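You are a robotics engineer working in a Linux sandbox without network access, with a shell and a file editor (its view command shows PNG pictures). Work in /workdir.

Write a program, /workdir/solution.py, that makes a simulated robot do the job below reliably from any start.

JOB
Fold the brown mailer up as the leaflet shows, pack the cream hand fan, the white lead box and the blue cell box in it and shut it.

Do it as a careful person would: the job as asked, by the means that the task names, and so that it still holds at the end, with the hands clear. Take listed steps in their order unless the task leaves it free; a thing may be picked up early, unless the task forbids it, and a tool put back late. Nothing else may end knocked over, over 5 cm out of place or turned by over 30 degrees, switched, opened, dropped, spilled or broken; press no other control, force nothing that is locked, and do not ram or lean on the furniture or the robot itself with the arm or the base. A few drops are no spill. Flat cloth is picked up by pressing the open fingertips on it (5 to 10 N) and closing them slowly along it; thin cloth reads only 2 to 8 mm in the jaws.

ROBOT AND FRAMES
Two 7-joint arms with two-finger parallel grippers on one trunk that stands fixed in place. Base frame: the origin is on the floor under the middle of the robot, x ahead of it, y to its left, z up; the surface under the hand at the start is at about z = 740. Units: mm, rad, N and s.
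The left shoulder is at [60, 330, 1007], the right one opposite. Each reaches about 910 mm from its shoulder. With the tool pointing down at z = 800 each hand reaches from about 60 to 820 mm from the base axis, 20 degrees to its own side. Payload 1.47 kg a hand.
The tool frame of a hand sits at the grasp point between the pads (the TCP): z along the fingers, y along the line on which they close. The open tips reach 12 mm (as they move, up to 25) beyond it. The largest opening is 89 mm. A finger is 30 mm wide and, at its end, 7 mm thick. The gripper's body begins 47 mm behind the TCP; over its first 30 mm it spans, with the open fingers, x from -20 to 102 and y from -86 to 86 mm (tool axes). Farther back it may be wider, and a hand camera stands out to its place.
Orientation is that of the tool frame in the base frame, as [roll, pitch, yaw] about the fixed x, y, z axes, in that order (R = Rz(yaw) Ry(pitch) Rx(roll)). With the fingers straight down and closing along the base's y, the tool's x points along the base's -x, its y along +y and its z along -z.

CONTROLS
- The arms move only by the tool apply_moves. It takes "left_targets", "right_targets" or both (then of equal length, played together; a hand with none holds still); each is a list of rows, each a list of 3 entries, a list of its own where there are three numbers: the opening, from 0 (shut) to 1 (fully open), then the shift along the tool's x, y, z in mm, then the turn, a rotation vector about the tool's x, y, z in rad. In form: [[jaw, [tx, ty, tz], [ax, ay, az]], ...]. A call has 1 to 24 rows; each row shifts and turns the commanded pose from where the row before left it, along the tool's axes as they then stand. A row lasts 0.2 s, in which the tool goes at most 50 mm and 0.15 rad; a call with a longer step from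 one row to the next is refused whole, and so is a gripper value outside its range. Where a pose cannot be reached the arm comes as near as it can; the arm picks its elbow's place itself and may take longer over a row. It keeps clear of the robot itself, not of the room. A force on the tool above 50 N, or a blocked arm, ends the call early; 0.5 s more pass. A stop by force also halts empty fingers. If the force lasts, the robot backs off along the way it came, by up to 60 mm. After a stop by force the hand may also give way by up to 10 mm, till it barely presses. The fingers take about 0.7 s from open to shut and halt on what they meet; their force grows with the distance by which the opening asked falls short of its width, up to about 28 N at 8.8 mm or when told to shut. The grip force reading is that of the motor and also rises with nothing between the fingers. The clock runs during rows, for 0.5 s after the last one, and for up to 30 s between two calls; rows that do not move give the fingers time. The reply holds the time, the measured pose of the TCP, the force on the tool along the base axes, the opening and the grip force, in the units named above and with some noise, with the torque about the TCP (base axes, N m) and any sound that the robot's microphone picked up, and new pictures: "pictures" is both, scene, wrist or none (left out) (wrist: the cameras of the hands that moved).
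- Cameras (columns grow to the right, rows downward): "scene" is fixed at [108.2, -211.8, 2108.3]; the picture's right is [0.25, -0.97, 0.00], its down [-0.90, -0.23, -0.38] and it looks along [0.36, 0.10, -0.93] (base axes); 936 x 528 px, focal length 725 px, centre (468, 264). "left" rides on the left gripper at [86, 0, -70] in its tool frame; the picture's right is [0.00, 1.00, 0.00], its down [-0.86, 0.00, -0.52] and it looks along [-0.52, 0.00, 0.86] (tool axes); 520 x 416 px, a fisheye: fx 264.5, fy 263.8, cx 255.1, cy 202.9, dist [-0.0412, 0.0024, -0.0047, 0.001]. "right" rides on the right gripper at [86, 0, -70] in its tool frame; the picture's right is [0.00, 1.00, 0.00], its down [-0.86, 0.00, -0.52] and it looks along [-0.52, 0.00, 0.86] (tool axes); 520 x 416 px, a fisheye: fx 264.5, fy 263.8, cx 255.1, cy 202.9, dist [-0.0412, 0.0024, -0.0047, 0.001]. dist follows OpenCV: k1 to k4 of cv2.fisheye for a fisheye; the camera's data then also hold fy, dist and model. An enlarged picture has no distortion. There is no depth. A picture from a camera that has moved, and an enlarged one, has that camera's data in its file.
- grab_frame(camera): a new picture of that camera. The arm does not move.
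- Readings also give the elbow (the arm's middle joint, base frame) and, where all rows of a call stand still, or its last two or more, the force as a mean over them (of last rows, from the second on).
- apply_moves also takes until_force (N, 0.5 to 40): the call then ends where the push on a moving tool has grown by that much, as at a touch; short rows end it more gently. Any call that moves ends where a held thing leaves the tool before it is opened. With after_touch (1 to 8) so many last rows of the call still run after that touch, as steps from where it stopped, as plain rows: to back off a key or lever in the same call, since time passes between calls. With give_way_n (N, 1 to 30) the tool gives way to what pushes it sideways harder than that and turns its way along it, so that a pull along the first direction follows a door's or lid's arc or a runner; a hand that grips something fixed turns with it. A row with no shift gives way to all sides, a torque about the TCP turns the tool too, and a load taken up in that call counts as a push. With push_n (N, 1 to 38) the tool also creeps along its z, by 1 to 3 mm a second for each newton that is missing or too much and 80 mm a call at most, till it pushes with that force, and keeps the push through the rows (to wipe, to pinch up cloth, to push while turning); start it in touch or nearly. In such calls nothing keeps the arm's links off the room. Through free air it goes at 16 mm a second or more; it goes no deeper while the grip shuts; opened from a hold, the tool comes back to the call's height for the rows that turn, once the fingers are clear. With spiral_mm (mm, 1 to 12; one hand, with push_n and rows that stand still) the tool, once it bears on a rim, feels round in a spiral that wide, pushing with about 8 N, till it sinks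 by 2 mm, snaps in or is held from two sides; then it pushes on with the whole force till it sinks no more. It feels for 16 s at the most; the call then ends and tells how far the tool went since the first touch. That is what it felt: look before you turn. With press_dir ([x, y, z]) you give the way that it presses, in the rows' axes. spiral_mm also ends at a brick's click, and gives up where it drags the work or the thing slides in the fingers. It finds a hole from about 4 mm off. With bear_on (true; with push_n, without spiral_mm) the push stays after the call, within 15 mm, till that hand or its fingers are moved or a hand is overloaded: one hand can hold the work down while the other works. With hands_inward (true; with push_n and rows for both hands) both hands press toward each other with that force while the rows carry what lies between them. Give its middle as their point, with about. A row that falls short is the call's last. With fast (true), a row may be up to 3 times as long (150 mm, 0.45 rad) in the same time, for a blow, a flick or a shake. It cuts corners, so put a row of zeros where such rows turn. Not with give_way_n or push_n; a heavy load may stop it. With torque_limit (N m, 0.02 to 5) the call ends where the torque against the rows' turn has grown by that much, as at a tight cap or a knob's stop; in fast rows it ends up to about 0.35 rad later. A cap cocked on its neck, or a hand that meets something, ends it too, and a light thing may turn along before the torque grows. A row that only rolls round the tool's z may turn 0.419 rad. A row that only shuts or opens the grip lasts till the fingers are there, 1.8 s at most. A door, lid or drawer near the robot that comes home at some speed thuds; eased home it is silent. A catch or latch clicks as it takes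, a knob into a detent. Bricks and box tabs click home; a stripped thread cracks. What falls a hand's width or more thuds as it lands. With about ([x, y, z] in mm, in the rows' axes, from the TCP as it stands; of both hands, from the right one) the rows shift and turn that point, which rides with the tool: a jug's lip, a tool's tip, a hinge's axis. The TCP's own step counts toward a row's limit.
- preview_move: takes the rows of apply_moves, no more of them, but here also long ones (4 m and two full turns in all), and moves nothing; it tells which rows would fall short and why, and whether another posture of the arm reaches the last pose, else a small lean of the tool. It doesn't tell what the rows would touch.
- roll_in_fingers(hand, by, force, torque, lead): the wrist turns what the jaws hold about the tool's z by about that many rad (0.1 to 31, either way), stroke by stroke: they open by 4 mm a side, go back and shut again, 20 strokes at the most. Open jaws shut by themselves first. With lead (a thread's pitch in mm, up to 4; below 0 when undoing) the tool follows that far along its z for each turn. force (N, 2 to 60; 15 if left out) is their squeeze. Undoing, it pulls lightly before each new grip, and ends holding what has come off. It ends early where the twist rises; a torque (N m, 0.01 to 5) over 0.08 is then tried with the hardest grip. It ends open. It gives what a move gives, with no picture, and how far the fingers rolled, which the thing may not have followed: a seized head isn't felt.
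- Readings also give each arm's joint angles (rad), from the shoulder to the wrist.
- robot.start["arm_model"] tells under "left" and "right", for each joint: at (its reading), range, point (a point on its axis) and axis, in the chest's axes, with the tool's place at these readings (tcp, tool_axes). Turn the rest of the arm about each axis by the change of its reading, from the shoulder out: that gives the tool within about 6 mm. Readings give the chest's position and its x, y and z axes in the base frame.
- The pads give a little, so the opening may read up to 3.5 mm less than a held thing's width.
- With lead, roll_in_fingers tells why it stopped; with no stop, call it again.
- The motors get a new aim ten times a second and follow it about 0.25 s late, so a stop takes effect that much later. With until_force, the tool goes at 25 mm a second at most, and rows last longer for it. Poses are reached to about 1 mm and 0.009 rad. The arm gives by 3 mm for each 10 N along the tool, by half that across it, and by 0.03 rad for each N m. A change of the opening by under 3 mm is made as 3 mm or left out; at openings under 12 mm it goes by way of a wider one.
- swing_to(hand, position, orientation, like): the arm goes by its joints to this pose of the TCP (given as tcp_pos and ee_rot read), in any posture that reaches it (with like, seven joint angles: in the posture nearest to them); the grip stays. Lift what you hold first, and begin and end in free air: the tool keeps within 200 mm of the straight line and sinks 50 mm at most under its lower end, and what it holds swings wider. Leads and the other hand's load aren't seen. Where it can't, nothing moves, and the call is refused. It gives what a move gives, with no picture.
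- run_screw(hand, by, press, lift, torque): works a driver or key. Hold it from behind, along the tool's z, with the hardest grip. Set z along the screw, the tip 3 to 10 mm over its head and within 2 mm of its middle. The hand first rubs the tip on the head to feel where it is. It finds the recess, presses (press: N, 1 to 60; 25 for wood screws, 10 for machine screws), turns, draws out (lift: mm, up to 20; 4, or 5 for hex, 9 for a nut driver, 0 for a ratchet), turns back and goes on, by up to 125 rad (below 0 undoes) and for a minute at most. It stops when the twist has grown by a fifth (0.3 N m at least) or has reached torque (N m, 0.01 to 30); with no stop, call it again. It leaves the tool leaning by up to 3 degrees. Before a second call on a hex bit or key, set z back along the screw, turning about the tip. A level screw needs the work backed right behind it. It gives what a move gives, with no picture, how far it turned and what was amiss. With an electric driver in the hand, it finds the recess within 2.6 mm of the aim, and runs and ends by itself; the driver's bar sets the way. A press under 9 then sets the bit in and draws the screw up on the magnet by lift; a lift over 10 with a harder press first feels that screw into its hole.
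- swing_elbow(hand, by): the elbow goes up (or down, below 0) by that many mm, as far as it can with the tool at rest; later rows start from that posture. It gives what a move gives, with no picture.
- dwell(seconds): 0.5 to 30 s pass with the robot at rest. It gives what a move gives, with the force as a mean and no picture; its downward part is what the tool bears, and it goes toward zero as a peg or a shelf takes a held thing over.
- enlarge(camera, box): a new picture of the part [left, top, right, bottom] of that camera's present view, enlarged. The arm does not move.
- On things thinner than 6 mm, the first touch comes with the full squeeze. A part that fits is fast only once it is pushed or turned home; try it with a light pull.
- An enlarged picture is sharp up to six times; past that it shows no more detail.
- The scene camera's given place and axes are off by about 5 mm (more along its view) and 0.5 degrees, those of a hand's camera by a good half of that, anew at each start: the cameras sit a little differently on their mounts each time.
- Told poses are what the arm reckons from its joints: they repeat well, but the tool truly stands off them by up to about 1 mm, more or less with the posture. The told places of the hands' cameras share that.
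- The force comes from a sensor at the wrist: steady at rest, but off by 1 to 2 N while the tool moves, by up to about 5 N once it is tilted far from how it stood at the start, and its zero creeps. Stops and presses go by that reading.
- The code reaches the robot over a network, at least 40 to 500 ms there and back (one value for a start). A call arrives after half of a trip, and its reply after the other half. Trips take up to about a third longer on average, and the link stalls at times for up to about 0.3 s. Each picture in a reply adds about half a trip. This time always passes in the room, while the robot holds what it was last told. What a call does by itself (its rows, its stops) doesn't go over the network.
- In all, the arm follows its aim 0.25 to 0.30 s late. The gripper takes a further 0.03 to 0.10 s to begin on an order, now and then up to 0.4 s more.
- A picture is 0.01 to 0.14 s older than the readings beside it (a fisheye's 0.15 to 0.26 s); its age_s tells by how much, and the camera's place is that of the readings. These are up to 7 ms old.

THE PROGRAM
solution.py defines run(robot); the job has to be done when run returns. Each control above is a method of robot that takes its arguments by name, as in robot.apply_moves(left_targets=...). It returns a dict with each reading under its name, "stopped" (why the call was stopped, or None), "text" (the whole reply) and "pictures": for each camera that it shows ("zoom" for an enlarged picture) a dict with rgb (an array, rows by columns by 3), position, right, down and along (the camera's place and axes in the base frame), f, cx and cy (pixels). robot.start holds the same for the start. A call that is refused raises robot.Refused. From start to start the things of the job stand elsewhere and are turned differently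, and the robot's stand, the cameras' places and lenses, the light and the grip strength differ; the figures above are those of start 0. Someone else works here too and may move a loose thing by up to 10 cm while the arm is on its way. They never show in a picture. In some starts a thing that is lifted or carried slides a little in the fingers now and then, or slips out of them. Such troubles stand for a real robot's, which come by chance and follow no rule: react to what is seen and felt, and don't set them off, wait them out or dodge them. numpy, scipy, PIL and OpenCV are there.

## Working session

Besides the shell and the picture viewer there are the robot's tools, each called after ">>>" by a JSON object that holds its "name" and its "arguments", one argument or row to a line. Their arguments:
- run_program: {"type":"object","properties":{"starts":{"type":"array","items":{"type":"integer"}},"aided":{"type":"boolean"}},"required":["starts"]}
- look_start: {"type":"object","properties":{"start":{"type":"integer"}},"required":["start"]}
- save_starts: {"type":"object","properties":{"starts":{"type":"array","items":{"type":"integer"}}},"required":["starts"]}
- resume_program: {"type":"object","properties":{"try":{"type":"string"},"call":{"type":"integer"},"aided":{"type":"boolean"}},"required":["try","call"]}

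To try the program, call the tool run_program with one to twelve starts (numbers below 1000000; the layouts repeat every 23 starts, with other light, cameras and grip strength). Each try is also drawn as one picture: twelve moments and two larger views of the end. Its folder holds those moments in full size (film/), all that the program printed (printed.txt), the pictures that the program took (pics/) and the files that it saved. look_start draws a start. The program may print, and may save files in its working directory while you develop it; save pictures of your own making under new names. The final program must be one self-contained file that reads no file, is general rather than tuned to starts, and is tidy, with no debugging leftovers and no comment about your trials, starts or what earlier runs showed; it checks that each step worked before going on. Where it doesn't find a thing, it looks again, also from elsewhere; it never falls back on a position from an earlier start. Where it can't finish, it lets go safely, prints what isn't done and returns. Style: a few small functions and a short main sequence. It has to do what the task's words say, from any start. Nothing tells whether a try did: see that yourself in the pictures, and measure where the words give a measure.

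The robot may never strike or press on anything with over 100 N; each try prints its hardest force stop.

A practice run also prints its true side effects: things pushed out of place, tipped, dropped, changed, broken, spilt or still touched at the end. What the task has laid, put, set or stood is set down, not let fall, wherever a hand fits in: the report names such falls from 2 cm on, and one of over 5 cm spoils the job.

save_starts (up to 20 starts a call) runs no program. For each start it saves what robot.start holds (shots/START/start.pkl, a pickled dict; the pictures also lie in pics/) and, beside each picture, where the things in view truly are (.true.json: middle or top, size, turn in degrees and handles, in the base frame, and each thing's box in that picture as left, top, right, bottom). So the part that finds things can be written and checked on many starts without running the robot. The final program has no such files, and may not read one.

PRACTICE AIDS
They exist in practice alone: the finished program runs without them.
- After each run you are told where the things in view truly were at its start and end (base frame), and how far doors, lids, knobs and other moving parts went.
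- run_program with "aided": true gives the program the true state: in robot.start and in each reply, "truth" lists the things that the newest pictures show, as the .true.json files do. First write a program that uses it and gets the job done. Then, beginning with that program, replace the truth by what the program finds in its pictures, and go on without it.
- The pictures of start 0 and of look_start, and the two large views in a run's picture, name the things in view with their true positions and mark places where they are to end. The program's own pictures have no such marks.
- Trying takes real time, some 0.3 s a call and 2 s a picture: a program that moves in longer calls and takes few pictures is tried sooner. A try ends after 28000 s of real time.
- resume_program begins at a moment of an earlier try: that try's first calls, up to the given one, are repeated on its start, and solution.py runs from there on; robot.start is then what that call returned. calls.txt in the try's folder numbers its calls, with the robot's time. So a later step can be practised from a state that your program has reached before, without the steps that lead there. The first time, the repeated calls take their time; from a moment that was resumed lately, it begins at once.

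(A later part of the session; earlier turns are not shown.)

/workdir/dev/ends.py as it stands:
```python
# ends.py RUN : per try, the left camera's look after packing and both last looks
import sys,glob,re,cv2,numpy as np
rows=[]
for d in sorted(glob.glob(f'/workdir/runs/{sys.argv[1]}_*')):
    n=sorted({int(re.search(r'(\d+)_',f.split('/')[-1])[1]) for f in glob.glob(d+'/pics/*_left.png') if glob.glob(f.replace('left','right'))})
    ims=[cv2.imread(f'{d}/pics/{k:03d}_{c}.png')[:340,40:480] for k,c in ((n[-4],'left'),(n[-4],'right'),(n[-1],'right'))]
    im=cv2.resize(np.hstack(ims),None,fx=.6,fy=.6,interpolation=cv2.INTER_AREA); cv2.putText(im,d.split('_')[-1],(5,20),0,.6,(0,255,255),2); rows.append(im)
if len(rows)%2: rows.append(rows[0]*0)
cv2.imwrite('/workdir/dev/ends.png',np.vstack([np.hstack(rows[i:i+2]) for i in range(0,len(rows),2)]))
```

View /workdir/dev/ends.png

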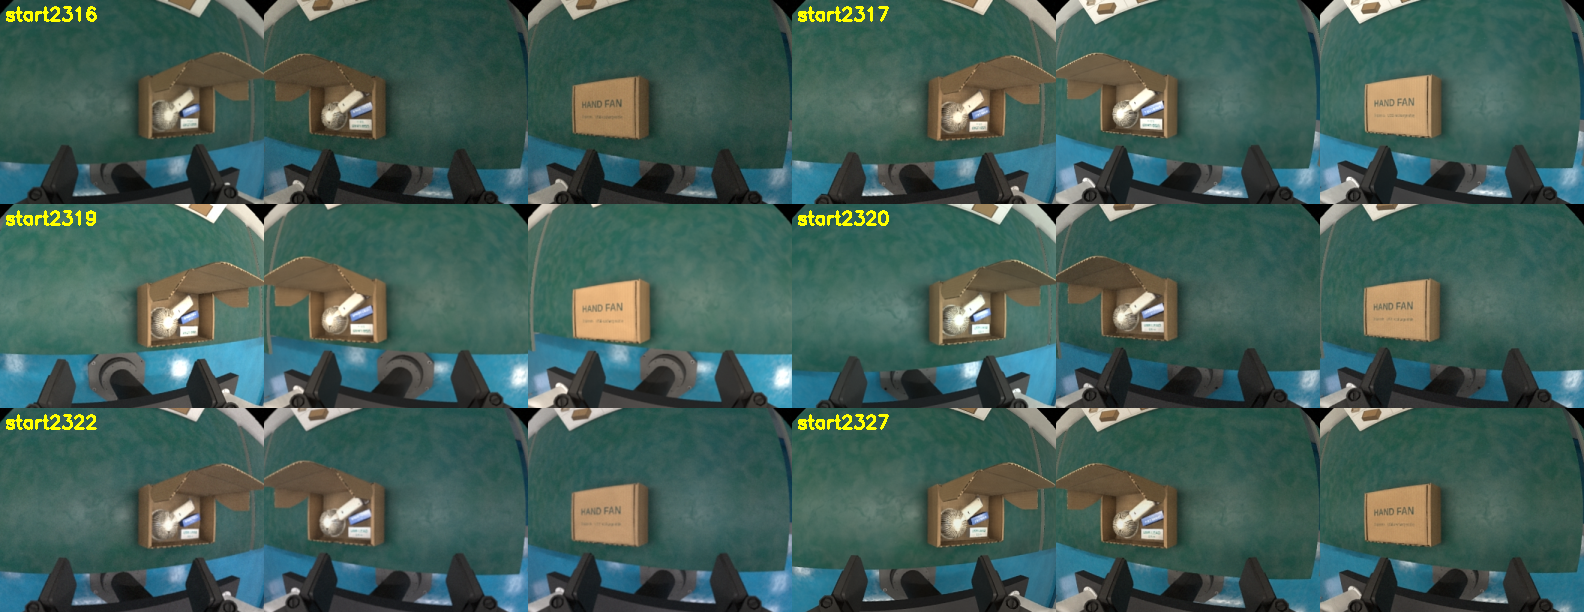

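View /workdir/runs/098_start2314/film.png

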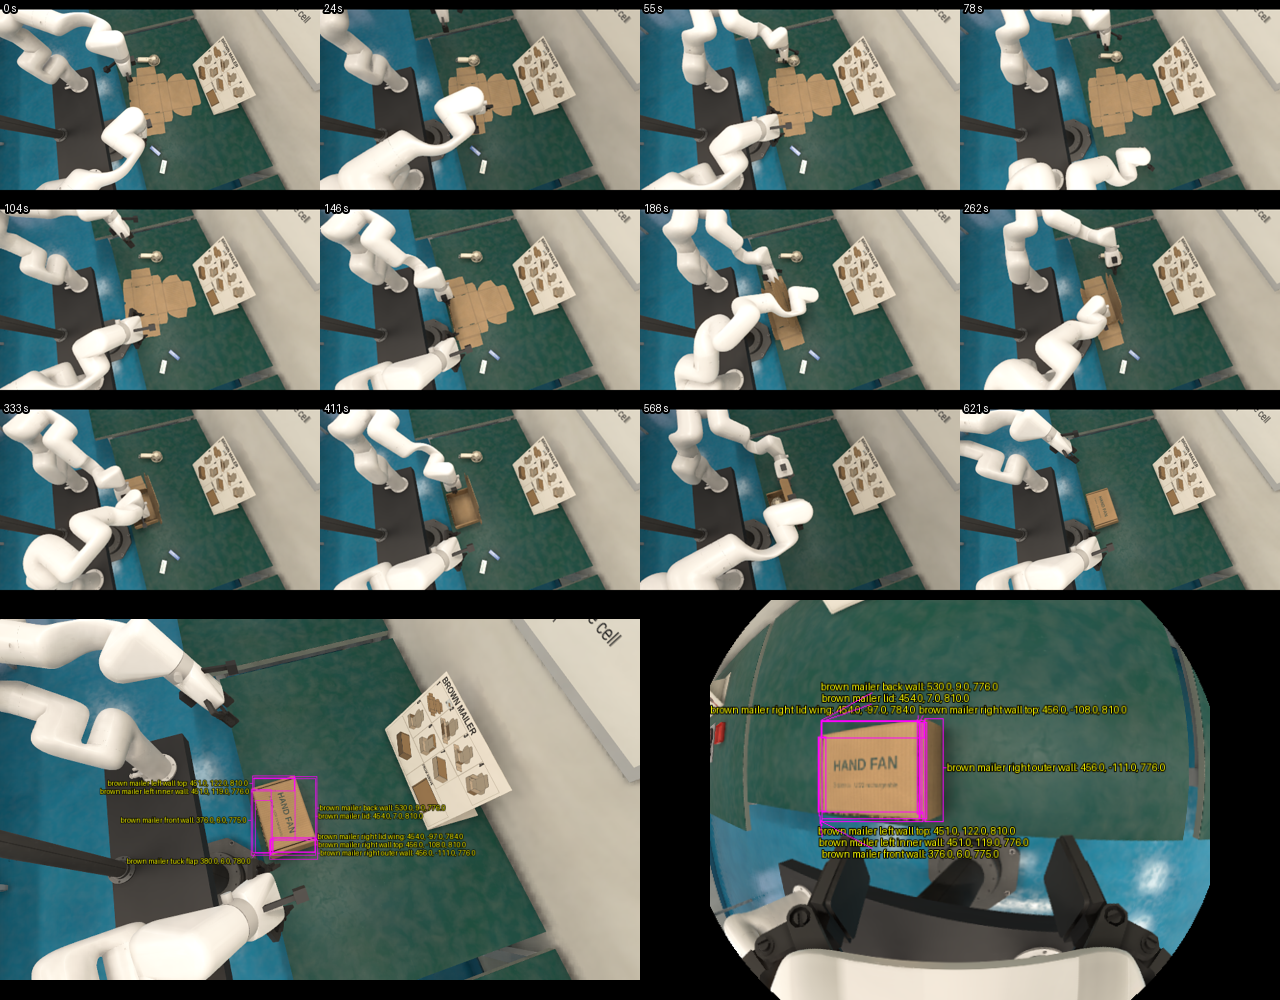

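>>> {"name": "run_program", "arguments": {
  "starts": [2341,2344,2323,2324,2325,2326]
}}

```text
start 2341: the program ran to its end; ended at 751 s after 332 calls; force stops 0; side effects: none; picture: runs/100_start2341/film.png
truly, at the start (base frame, mm): brown mailer middle [424.0, 477.0, 741.0], turned -25.0 degrees; cream hand fan middle [313.0, 741.0, 761.0], turned -75.0 degrees; brown mailer inside top [426.0, 480.0, 743.0], turned -25.0 degrees; white lead box middle [576.0, 190.0, 750.0], turned 52.0 degrees; blue cell box middle [710.0, 330.0, 751.0], turned 60.0 degrees; brown mailer left outer wall middle [286.0, 542.0, 741.0], turned to 0.0 degrees (shut 90.0, open 0.0); brown mailer left back ear middle [335.0, 639.0, 741.0], turned to 0.0 degrees (shut 90.0, open 0.0); brown mailer back wall middle [471.0, 577.0, 741.0], turned to -0.0 degrees (shut 90.0, open 0.0); brown mailer left wall top middle [252.0, 558.0, 741.0], turned to 0.0 degrees (shut 90.0, open 0.0); brown mailer left inner wall middle [219.0, 574.0, 741.0], turned to 0.0 degrees (shut 90.0, open 0.0); brown mailer right front ear middle [512.0, 314.0, 741.0], turned to -0.0 degrees (shut 90.0, open 0.0); brown mailer left front ear middle [242.0, 442.0, 741.0], turned to -0.0 degrees (shut 90.0, open 0.0); brown mailer front wall middle [377.0, 377.0, 741.0], turned to 0.0 degrees (shut 90.0, open 0.0); brown mailer left lid wing middle [399.0, 734.0, 741.0], turned to 0.0 degrees (shut 90.0, open 0.0); brown mailer lid middle [518.0, 675.0, 741.0], turned to -0.0 degrees (shut 90.0, open 0.0); brown mailer right outer wall middle [562.0, 411.0, 741.0], turned to 0.0 degrees (shut 90.0, open 0.0)
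truly, at the end (base frame, mm): brown mailer right wall top middle [508.0, 188.0, 810.0], turned to 85.1 degrees (shut 90.0, open 0.0); brown mailer left wall top middle [512.0, 418.0, 810.0], turned to 85.1 degrees (shut 90.0, open 0.0); brown mailer left lid wing middle [510.0, 407.0, 784.0], turned to 95.4 degrees (shut 90.0, open 0.0); brown mailer right lid wing middle [507.0, 202.0, 785.0], turned to 103.1 degrees (shut 90.0, open 0.0); brown mailer left outer wall middle [512.0, 421.0, 776.0], turned to 89.6 degrees (shut 90.0, open 0.0); brown mailer right outer wall middle [508.0, 184.0, 776.0], turned to 89.6 degrees (shut 90.0, open 0.0); brown mailer right inner wall middle [508.0, 191.0, 777.0], turned to 94.2 degrees (shut 90.0, open 0.0); brown mailer left inner wall middle [512.0, 414.0, 777.0], turned to 94.3 degrees (shut 90.0, open 0.0); brown mailer lid middle [511.0, 303.0, 810.0], turned to 89.3 degrees (shut 90.0, open 0.0); brown mailer tuck flap middle [436.0, 304.0, 780.0], turned to 90.2 degrees (shut 90.0, open 0.0); brown mailer front wall middle [433.0, 304.0, 775.0], turned to 89.2 degrees (shut 90.0, open 0.0); brown mailer back wall middle [586.0, 301.0, 776.0], turned to 90.1 degrees (shut 90.0, open 0.0)
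truly, parts that move: brown mailer left outer wall turns from 90 (shut) to 0 (open) degrees: 0 at the start, -0.5 to 90.2 on the way, 89.6 at the end; brown mailer left back ear turns from 90 (shut) to 0 (open) degrees: 0 at the start, -75.9 to 158.1 on the way, 89.6 at the end; brown mailer back wall turns from 90 (shut) to 0 (open) degrees: -0 at the start, -0 to 161.5 on the way, 90.1 at the end; brown mailer left wall top turns from 90 (shut) to 0 (open) degrees: 0 at the start, 0 to 99 on the way, 85.1 at the end; brown mailer left inner wall turns from 90 (shut) to 0 (open) degrees: 0 at the start, 0 to 106.3 on the way, 94.3 at the end; brown mailer right front ear turns from 90 (shut) to 0 (open) degrees: -0 at the start, -17.3 to 158.2 on the way, 89.6 at the end; brown mailer left front ear turns from 90 (shut) to 0 (open) degrees: -0 at the start, -17.3 to 158.6 on the way, 89.6 at the end; brown mailer front wall turns from 90 (shut) to 0 (open) degrees: 0 at the start, 0 to 143.2 on the way, 89.2 at the end
Trouble in trying to raise the front wall: an arm falls short of its aim

start 2344: the program ran to its end; ended at 705 s after 284 calls; force stops 0; side effects: none; picture: runs/100_start2344/film.png
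truly, at the start (base frame, mm): brown mailer middle [450.0, 19.0, 741.0], turned -84.0 degrees; cream hand fan middle [582.0, 312.0, 761.0], turned -103.0 degrees; brown mailer inside top [454.0, 19.0, 743.0], turned -84.0 degrees; white lead box middle [530.0, -434.0, 750.0], turned 23.0 degrees; blue cell box middle [555.0, -294.0, 751.0], turned 134.0 degrees; brown mailer right inner wall middle [472.0, -207.0, 741.0], turned to 0.0 degrees (shut 90.0, open 0.0); brown mailer right wall top middle [468.0, -170.0, 741.0], turned to 0.0 degrees (shut 90.0, open 0.0); brown mailer left front ear middle [326.0, 157.0, 741.0], turned to -0.0 degrees (shut 90.0, open 0.0); brown mailer left outer wall middle [435.0, 170.0, 741.0], turned to 0.0 degrees (shut 90.0, open 0.0); brown mailer right outer wall middle [465.0, -133.0, 741.0], turned to 0.0 degrees (shut 90.0, open 0.0); brown mailer right front ear middle [356.0, -141.0, 741.0], turned to -0.0 degrees (shut 90.0, open 0.0); brown mailer left wall top middle [431.0, 207.0, 741.0], turned to 0.0 degrees (shut 90.0, open 0.0); brown mailer front wall middle [340.0, 8.0, 741.0], turned to 0.0 degrees (shut 90.0, open 0.0); brown mailer left inner wall middle [428.0, 244.0, 741.0], turned to 0.0 degrees (shut 90.0, open 0.0); brown mailer left back ear middle [544.0, 178.0, 741.0], turned to 0.0 degrees (shut 90.0, open 0.0); brown mailer right back ear middle [573.0, -120.0, 741.0], turned to 0.0 degrees (shut 90.0, open 0.0)
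truly, at the end (base frame, mm): brown mailer middle [447.0, -6.0, 741.0], turned -89.0 degrees; brown mailer left wall top middle [445.0, 110.0, 810.0], turned to 87.5 degrees (shut 90.0, open 0.0); brown mailer right wall top middle [449.0, -121.0, 810.0], turned to 86.7 degrees (shut 90.0, open 0.0); brown mailer left outer wall middle [444.0, 113.0, 776.0], turned to 89.6 degrees (shut 90.0, open 0.0); brown mailer right outer wall middle [449.0, -124.0, 776.0], turned to 89.6 degrees (shut 90.0, open 0.0); brown mailer left lid wing middle [443.0, 98.0, 782.0], turned to 98.8 degrees (shut 90.0, open 0.0); brown mailer right lid wing middle [447.0, -109.0, 782.0], turned to 96.8 degrees (shut 90.0, open 0.0); brown mailer left inner wall middle [445.0, 106.0, 776.0], turned to 91.9 degrees (shut 90.0, open 0.0); brown mailer right inner wall middle [449.0, -117.0, 776.0], turned to 92.7 degrees (shut 90.0, open 0.0); brown mailer lid middle [447.0, -5.0, 808.0], turned to 90.2 degrees (shut 90.0, open 0.0); brown mailer tuck flap middle [373.0, -7.0, 776.0], turned to 89.4 degrees (shut 90.0, open 0.0); brown mailer front wall middle [370.0, -7.0, 775.0], turned to 89.2 degrees (shut 90.0, open 0.0); brown mailer back wall middle [523.0, -4.0, 776.0], turned to 90.9 degrees (shut 90.0, open 0.0)
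truly, parts that move: brown mailer right inner wall turns from 90 (shut) to 0 (open) degrees: 0 at the start, 0 to 108 on the way, 92.7 at the end; brown mailer right wall top turns from 90 (shut) to 0 (open) degrees: 0 at the start, 0 to 98.8 on the way, 86.7 at the end; brown mailer left front ear turns from 90 (shut) to 0 (open) degrees: -0 at the start, -18 to 160 on the way, 89.6 at the end; brown mailer left outer wall turns from 90 (shut) to 0 (open) degrees: 0 at the start, -0.1 to 90.2 on the way, 89.6 at the end; brown mailer right outer wall turns from 90 (shut) to 0 (open) degrees: 0 at the start, -0.1 to 90.1 on the way, 89.6 at the end; brown mailer right front ear turns from 90 (shut) to 0 (open) degrees: -0 at the start, -18 to 157.4 on the way, 89.6 at the end; brown mailer left wall top turns from 90 (shut) to 0 (open) degrees: 0 at the start, 0 to 99 on the way, 87.5 at the end; brown mailer front wall turns from 90 (shut) to 0 (open) degrees: 0 at the start, 0 to 143.5 on the way, 89.2 at the end

start 2323: the program ran to its end; ended at 578 s after 255 calls; force stops 0; side effects: none; picture: runs/100_start2323/film.png
truly, at the start (base frame, mm): brown mailer middle [495.0, -150.0, 741.0], turned -64.0 degrees; cream hand fan middle [517.0, 300.0, 761.0], turned -126.0 degrees; brown mailer inside top [499.0, -148.0, 743.0], turned -64.0 degrees; white lead box middle [481.0, -487.0, 750.0], turned -179.0 degrees; blue cell box middle [610.0, -476.0, 751.0], turned -173.0 degrees; brown mailer right front ear middle [463.0, -332.0, 741.0], turned to -0.0 degrees (shut 90.0, open 0.0); brown mailer right wall top middle [579.0, -320.0, 741.0], turned to 0.0 degrees (shut 90.0, open 0.0); brown mailer right outer wall middle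 [562.0, -287.0, 741.0], turned to 0.0 degrees (shut 90.0, open 0.0); brown mailer left back ear middle [528.0, 33.0, 741.0], turned to 0.0 degrees (shut 90.0, open 0.0); brown mailer right inner wall middle [595.0, -353.0, 741.0], turned to 0.0 degrees (shut 90.0, open 0.0); brown mailer front wall middle [396.0, -198.0, 741.0], turned to 0.0 degrees (shut 90.0, open 0.0); brown mailer left outer wall middle [428.0, -13.0, 741.0], turned to 0.0 degrees (shut 90.0, open 0.0); brown mailer left lid wing middle [636.0, 67.0, 741.0], turned to 0.0 degrees (shut 90.0, open 0.0); brown mailer back wall middle [595.0, -101.0, 741.0], turned to -0.0 degrees (shut 90.0, open 0.0); brown mailer left wall top middle [412.0, 21.0, 741.0], turned to 0.0 degrees (shut 90.0, open 0.0); brown mailer left inner wall middle [396.0, 54.0, 741.0], turned to 0.0 degrees (shut 90.0, open 0.0)
truly, at the end (base frame, mm): brown mailer left wall top middle [453.0, 118.0, 810.0], turned to 88.8 degrees (shut 90.0, open 0.0); brown mailer right wall top middle [454.0, -112.0, 810.0], turned to 85.5 degrees (shut 90.0, open 0.0); brown mailer left outer wall middle [453.0, 121.0, 776.0], turned to 89.6 degrees (shut 90.0, open 0.0); brown mailer right outer wall middle [454.0, -116.0, 776.0], turned to 89.6 degrees (shut 90.0, open 0.0); brown mailer right lid wing middle [452.0, -101.0, 782.0], turned to 95.7 degrees (shut 90.0, open 0.0); brown mailer left lid wing middle [451.0, 105.0, 782.0], turned to 100.9 degrees (shut 90.0, open 0.0); brown mailer left inner wall middle [453.0, 114.0, 776.0], turned to 90.6 degrees (shut 90.0, open 0.0); brown mailer right inner wall middle [454.0, -108.0, 776.0], turned to 93.8 degrees (shut 90.0, open 0.0); brown mailer lid middle [453.0, 3.0, 808.0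], turned to 90.3 degrees (shut 90.0, open 0.0); brown mailer tuck flap middle [379.0, 3.0, 775.0], turned to 89.4 degrees (shut 90.0, open 0.0); brown mailer front wall middle [376.0, 3.0, 775.0], turned to 89.2 degrees (shut 90.0, open 0.0); brown mailer back wall middle [529.0, 3.0, 776.0], turned to 91.1 degrees (shut 90.0, open 0.0)
truly, parts that move: brown mailer right front ear turns from 90 (shut) to 0 (open) degrees: -0 at the start, -16 to 156.8 on the way, 89.6 at the end; brown mailer right wall top turns from 90 (shut) to 0 (open) degrees: 0 at the start, 0 to 98.4 on the way, 85.5 at the end; brown mailer right outer wall turns from 90 (shut) to 0 (open) degrees: 0 at the start, -0.1 to 89.9 on the way, 89.6 at the end; brown mailer left back ear turns from 90 (shut) to 0 (open) degrees: 0 at the start, -73.9 to 157 on the way, 89.7 at the end; brown mailer right inner wall turns from 90 (shut) to 0 (open) degrees: 0 at the start, -0.1 to 108.7 on the way, 93.8 at the end; brown mailer front wall turns from 90 (shut) to 0 (open) degrees: 0 at the start, 0 to 142.6 on the way, 89.2 at the end; brown mailer left outer wall turns from 90 (shut) to 0 (open) degrees: 0 at the start, -0.1 to 90.2 on the way, 89.6 at the end; brown mailer left lid wing turns from 90 (shut) to 0 (open) degrees: 0 at the start, 0 to 172 on the way, 100.9 at the end

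start 2324: the program ran to its end; ended at 744 s after 289 calls; force stops 0; side effects: none; picture: runs/100_start2324/film.png
truly, at the start (base frame, mm): brown mailer middle [350.0, 66.0, 741.0], turned -97.0 degrees; cream hand fan middle [414.0, 423.0, 761.0], turned -58.0 degrees; brown mailer inside top [354.0, 66.0, 743.0], turned -97.0 degrees; white lead box middle [612.0, -282.0, 750.0], turned -119.0 degrees; blue cell box middle [356.0, -295.0, 751.0], turned -147.0 degrees; brown mailer left back ear middle [476.0, 201.0, 741.0], turned to 0.0 degrees (shut 90.0, open 0.0); brown mailer left wall top middle [373.0, 254.0, 741.0], turned to 0.0 degrees (shut 90.0, open 0.0); brown mailer left outer wall middle [368.0, 217.0, 741.0], turned to 0.0 degrees (shut 90.0, open 0.0); brown mailer left inner wall middle [377.0, 291.0, 741.0], turned to 0.0 degrees (shut 90.0, open 0.0); brown mailer right back ear middle [440.0, -96.0, 741.0], turned to 0.0 degrees (shut 90.0, open 0.0); brown mailer left lid wing middle [586.0, 171.0, 741.0], turned to 0.0 degrees (shut 90.0, open 0.0); brown mailer left front ear middle [260.0, 228.0, 741.0], turned to -0.0 degrees (shut 90.0, open 0.0); brown mailer right wall top middle [326.0, -122.0, 741.0], turned to 0.0 degrees (shut 90.0, open 0.0); brown mailer right inner wall middle [322.0, -159.0, 741.0], turned to 0.0 degrees (shut 90.0, open 0.0); brown mailer right lid wing middle [553.0, -93.0, 741.0], turned to 0.0 degrees (shut 90.0, open 0.0); brown mailer right outer wall middle [331.0, -85.0, 741.0], turned to 0.0 degrees (shut 90.0, open 0.0)
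truly, at the end (base frame, mm): brown mailer right wall top middle [453.0, -118.0, 810.0], turned to 86.9 degrees (shut 90.0, open 0.0); brown mailer left wall top middle [453.0, 112.0, 810.0], turned to 86.4 degrees (shut 90.0, open 0.0); brown mailer right outer wall middle [453.0, -122.0, 776.0], turned to 89.6 degrees (shut 90.0, open 0.0); brown mailer right lid wing middle [452.0, -107.0, 782.0], turned to 97.3 degrees (shut 90.0, open 0.0); brown mailer left outer wall middle [453.0, 115.0, 776.0], turned to 89.6 degrees (shut 90.0, open 0.0); brown mailer right inner wall middle [453.0, -115.0, 776.0], turned to 92.4 degrees (shut 90.0, open 0.0); brown mailer left lid wing middle [451.0, 98.0, 782.0], turned to 103.1 degrees (shut 90.0, open 0.0); brown mailer left inner wall middle [453.0, 108.0, 776.0], turned to 93.0 degrees (shut 90.0, open 0.0); brown mailer lid middle [453.0, -3.0, 807.0], turned to 90.7 degrees (shut 90.0, open 0.0); brown mailer front wall middle [376.0, -3.0, 775.0], turned to 89.2 degrees (shut 90.0, open 0.0); brown mailer tuck flap middle [379.0, -3.0, 774.0], turned to 89.0 degrees (shut 90.0, open 0.0); brown mailer back wall middle [529.0, -3.0, 776.0], turned to 91.0 degrees (shut 90.0, open 0.0)
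truly, parts that move: brown mailer left back ear turns from 90 (shut) to 0 (open) degrees: 0 at the start, -75.4 to 158.2 on the way, 89.7 at the end; brown mailer left wall top turns from 90 (shut) to 0 (open) degrees: 0 at the start, 0 to 98.9 on the way, 86.4 at the end; brown mailer left outer wall turns from 90 (shut) to 0 (open) degrees: 0 at the start, -0.1 to 90.2 on the way, 89.6 at the end; brown mailer left inner wall turns from 90 (shut) to 0 (open) degrees: 0 at the start, 0 to 106.8 on the way, 93 at the end; brown mailer right back ear turns from 90 (shut) to 0 (open) degrees: 0 at the start, -75.4 to 166.6 on the way, 89.7 at the end; brown mailer left lid wing turns from 90 (shut) to 0 (open) degrees: 0 at the start, -0.3 to 172 on the way, 103.1 at the end; brown mailer left front ear turns from 90 (shut) to 0 (open) degrees: -0 at the start, -17.5 to 158.6 on the way, 89.6 at the end; brown mailer right wall top turns from 90 (shut) to 0 (open) degrees: 0 at the start, 0 to 98.9 on the way, 86.9 at the end

start 2325: the program ran to its end; ended at 607 s after 263 calls; force stops 0; side effects: none; picture: runs/100_start2325/film.png
truly, at the start (base frame, mm): brown mailer middle [479.0, -7.0, 741.0], turned -65.0 degrees; cream hand fan middle [599.0, 349.0, 761.0], turned -94.0 degrees; brown mailer inside top [483.0, -6.0, 743.0], turned -65.0 degrees; white lead box middle [365.0, -250.0, 750.0], turned -66.0 degrees; blue cell box middle [475.0, -414.0, 751.0], turned -85.0 degrees; brown mailer right inner wall middle [576.0, -212.0, 741.0], turned to 0.0 degrees (shut 90.0, open 0.0); brown mailer right wall top middle [560.0, -179.0, 741.0], turned to 0.0 degrees (shut 90.0, open 0.0); brown mailer right front ear middle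 [444.0, -189.0, 741.0], turned to -0.0 degrees (shut 90.0, open 0.0); brown mailer right outer wall middle [544.0, -145.0, 741.0], turned to 0.0 degrees (shut 90.0, open 0.0); brown mailer left wall top middle [398.0, 164.0, 741.0], turned to 0.0 degrees (shut 90.0, open 0.0); brown mailer left outer wall middle [414.0, 131.0, 741.0], turned to 0.0 degrees (shut 90.0, open 0.0); brown mailer left inner wall middle [382.0, 198.0, 741.0], turned to 0.0 degrees (shut 90.0, open 0.0); brown mailer left back ear middle [514.0, 175.0, 741.0], turned to 0.0 degrees (shut 90.0, open 0.0); brown mailer right back ear middle [642.0, -96.0, 741.0], turned to 0.0 degrees (shut 90.0, open 0.0); brown mailer left front ear middle [316.0, 82.0, 741.0], turned to -0.0 degrees (shut 90.0, open 0.0); brown mailer left lid wing middle [623.0, 207.0, 741.0], turned to 0.0 degrees (shut 90.0, open 0.0)
truly, at the end (base frame, mm): brown mailer right wall top middle [454.0, -113.0, 810.0], turned to 87.3 degrees (shut 90.0, open 0.0); brown mailer left wall top middle [452.0, 117.0, 810.0], turned to 86.8 degrees (shut 90.0, open 0.0); brown mailer right lid wing middle [453.0, -103.0, 784.0], turned to 94.8 degrees (shut 90.0, open 0.0); brown mailer left lid wing middle [451.0, 104.0, 785.0], turned to 101.4 degrees (shut 90.0, open 0.0); brown mailer right outer wall middle [454.0, -116.0, 776.0], turned to 89.6 degrees (shut 90.0, open 0.0); brown mailer left outer wall middle [452.0, 121.0, 776.0], turned to 89.6 degrees (shut 90.0, open 0.0); brown mailer right inner wall middle [454.0, -109.0, 776.0], turned to 92.1 degrees (shut 90.0, open 0.0); brown mailer left inner wall middle [452.0, 113.0, 776.0], turned to 92.6 degrees (shut 90.0, open 0.0); brown mailer lid middle [454.0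, 2.0, 810.0], turned to 89.5 degrees (shut 90.0, open 0.0); brown mailer tuck flap middle [380.0, 1.0, 780.0], turned to 90.0 degrees (shut 90.0, open 0.0); brown mailer front wall middle [376.0, 1.0, 775.0], turned to 89.3 degrees (shut 90.0, open 0.0); brown mailer back wall middle [529.0, 3.0, 776.0], turned to 90.0 degrees (shut 90.0, open 0.0)
truly, parts that move: brown mailer right inner wall turns from 90 (shut) to 0 (open) degrees: 0 at the start, 0 to 108.3 on the way, 92.1 at the end; brown mailer right wall top turns from 90 (shut) to 0 (open) degrees: 0 at the start, 0 to 98.6 on the way, 87.3 at the end; brown mailer right front ear turns from 90 (shut) to 0 (open) degrees: -0 at the start, -16.8 to 156.9 on the way, 89.6 at the end; brown mailer right outer wall turns from 90 (shut) to 0 (open) degrees: 0 at the start, -0.1 to 90 on the way, 89.6 at the end; brown mailer left wall top turns from 90 (shut) to 0 (open) degrees: 0 at the start, 0 to 98.9 on the way, 86.8 at the end; brown mailer left outer wall turns from 90 (shut) to 0 (open) degrees: 0 at the start, -0.1 to 90.1 on the way, 89.6 at the end; brown mailer left inner wall turns from 90 (shut) to 0 (open) degrees: 0 at the start, 0 to 107.4 on the way, 92.6 at the end; brown mailer left back ear turns from 90 (shut) to 0 (open) degrees: 0 at the start, -74.1 to 157.5 on the way, 89.7 at the end

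start 2326: the program ran to its end; ended at 659 s after 287 calls; force stops 0; side effects: none; picture: runs/100_start2326/film.png
truly, at the start (base frame, mm): brown mailer middle [428.0, -12.0, 741.0], turned -78.0 degrees; cream hand fan middle [591.0, 342.0, 761.0], turned -105.0 degrees; brown mailer inside top [432.0, -11.0, 743.0], turned -78.0 degrees; white lead box middle [666.0, -202.0, 750.0], turned 45.0 degrees; blue cell box middle [502.0, -318.0, 751.0], turned -153.0 degrees; brown mailer left outer wall middle [396.0, 137.0, 741.0], turned to 0.0 degrees (shut 90.0, open 0.0); brown mailer left wall top middle [388.0, 174.0, 741.0], turned to 0.0 degrees (shut 90.0, open 0.0); brown mailer left back ear middle [504.0, 158.0, 741.0], turned to 0.0 degrees (shut 90.0, open 0.0); brown mailer left inner wall middle [381.0, 210.0, 741.0], turned to 0.0 degrees (shut 90.0, open 0.0); brown mailer right outer wall middle [461.0, -161.0, 741.0], turned to 0.0 degrees (shut 90.0, open 0.0); brown mailer right wall top middle [468.0, -197.0, 741.0], turned to 0.0 degrees (shut 90.0, open 0.0); brown mailer right inner wall middle [476.0, -233.0, 741.0], turned to 0.0 degrees (shut 90.0, open 0.0); brown mailer right front ear middle [353.0, -181.0, 741.0], turned to -0.0 degrees (shut 90.0, open 0.0); brown mailer left front ear middle [290.0, 112.0, 741.0], turned to -0.0 degrees (shut 90.0, open 0.0); brown mailer back wall middle [537.0, 11.0, 741.0], turned to -0.0 degrees (shut 90.0, open 0.0); brown mailer left lid wing middle [617.0, 165.0, 741.0], turned to 0.0 degrees (shut 90.0, open 0.0)
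truly, at the end (base frame, mm): brown mailer left wall top middle [454.0, 118.0, 810.0], turned to 87.0 degrees (shut 90.0, open 0.0); brown mailer right wall top middle [449.0, -112.0, 810.0], turned to 87.0 degrees (shut 90.0, open 0.0); brown mailer left outer wall middle [454.0, 121.0, 776.0], turned to 89.6 degrees (shut 90.0, open 0.0); brown mailer left lid wing middle [452.0, 105.0, 782.0], turned to 100.0 degrees (shut 90.0, open 0.0); brown mailer right outer wall middle [449.0, -116.0, 776.0], turned to 89.6 degrees (shut 90.0, open 0.0); brown mailer left inner wall middle [454.0, 114.0, 776.0], turned to 92.3 degrees (shut 90.0, open 0.0); brown mailer right lid wing middle [448.0, -102.0, 782.0], turned to 95.5 degrees (shut 90.0, open 0.0); brown mailer right inner wall middle [450.0, -109.0, 776.0], turned to 92.4 degrees (shut 90.0, open 0.0); brown mailer lid middle [452.0, 3.0, 808.0], turned to 90.4 degrees (shut 90.0, open 0.0); brown mailer tuck flap middle [378.0, 4.0, 775.0], turned to 89.3 degrees (shut 90.0, open 0.0); brown mailer front wall middle [375.0, 4.0, 775.0], turned to 89.1 degrees (shut 90.0, open 0.0); brown mailer back wall middle [527.0, 1.0, 776.0], turned to 91.0 degrees (shut 90.0, open 0.0)
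truly, parts that move: brown mailer left outer wall turns from 90 (shut) to 0 (open) degrees: 0 at the start, -0.1 to 90.2 on the way, 89.6 at the end; brown mailer left wall top turns from 90 (shut) to 0 (open) degrees: 0 at the start, 0 to 99 on the way, 87 at the end; brown mailer left back ear turns from 90 (shut) to 0 (open) degrees: 0 at the start, -73.3 to 157.3 on the way, 89.7 at the end; brown mailer left inner wall turns from 90 (shut) to 0 (open) degrees: 0 at the start, 0 to 109.1 on the way, 92.3 at the end; brown mailer right outer wall turns from 90 (shut) to 0 (open) degrees: 0 at the start, 0 to 90 on the way, 89.6 at the end; brown mailer right wall top turns from 90 (shut) to 0 (open) degrees: 0 at the start, 0 to 98.8 on the way, 87 at the end; brown mailer right inner wall turns from 90 (shut) to 0 (open) degrees: 0 at the start, 0 to 107.8 on the way, 92.4 at the end; brown mailer right front ear turns from 90 (shut) to 0 (open) degrees: -0 at the start, -19.9 to 157.4 on the way, 89.6 at the end
```

```bash
cd /workdir; python3 dev/ends.py 100; grep -h -E "press_lid|lead_flap" runs/09[05]*/log.txt | grep -E "!!" | cut -c1-230 | head -20; echo; grep -h -c click runs/09[05]*/log.txt; grep -h click runs/095*/log.txt | cut -c1-260
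```

```text
267 t624 lead_flap_in:1063 r[ -2 -38  86] F[ 0 -1  2] g56 !! stopped in row 6 (right hand): the held thing left the tool; the commanded pose is now the
278 t647 press_lid:1074 r[  0 -46  72] F[ 1 -1  3] g0 !! stopped in row 9 (right hand): the force on the tool changed by asked.; the commanded pose

2
2
2
2
2
2
184 t409 seat_tabs:1034 r[113 -10  71] F[ 0 -1  2] g0 !! stopped in row 8 (right hand): the force on the tool changed by asked.; the commanded pose !! click, click
208 t462 seat_tabs:1034 l[-113  -10   71] F[ 0 -1  1] g0 !! stopped in row 8 (left hand): the force on the tool changed by asked.; the commanded pose  !! click, click
```

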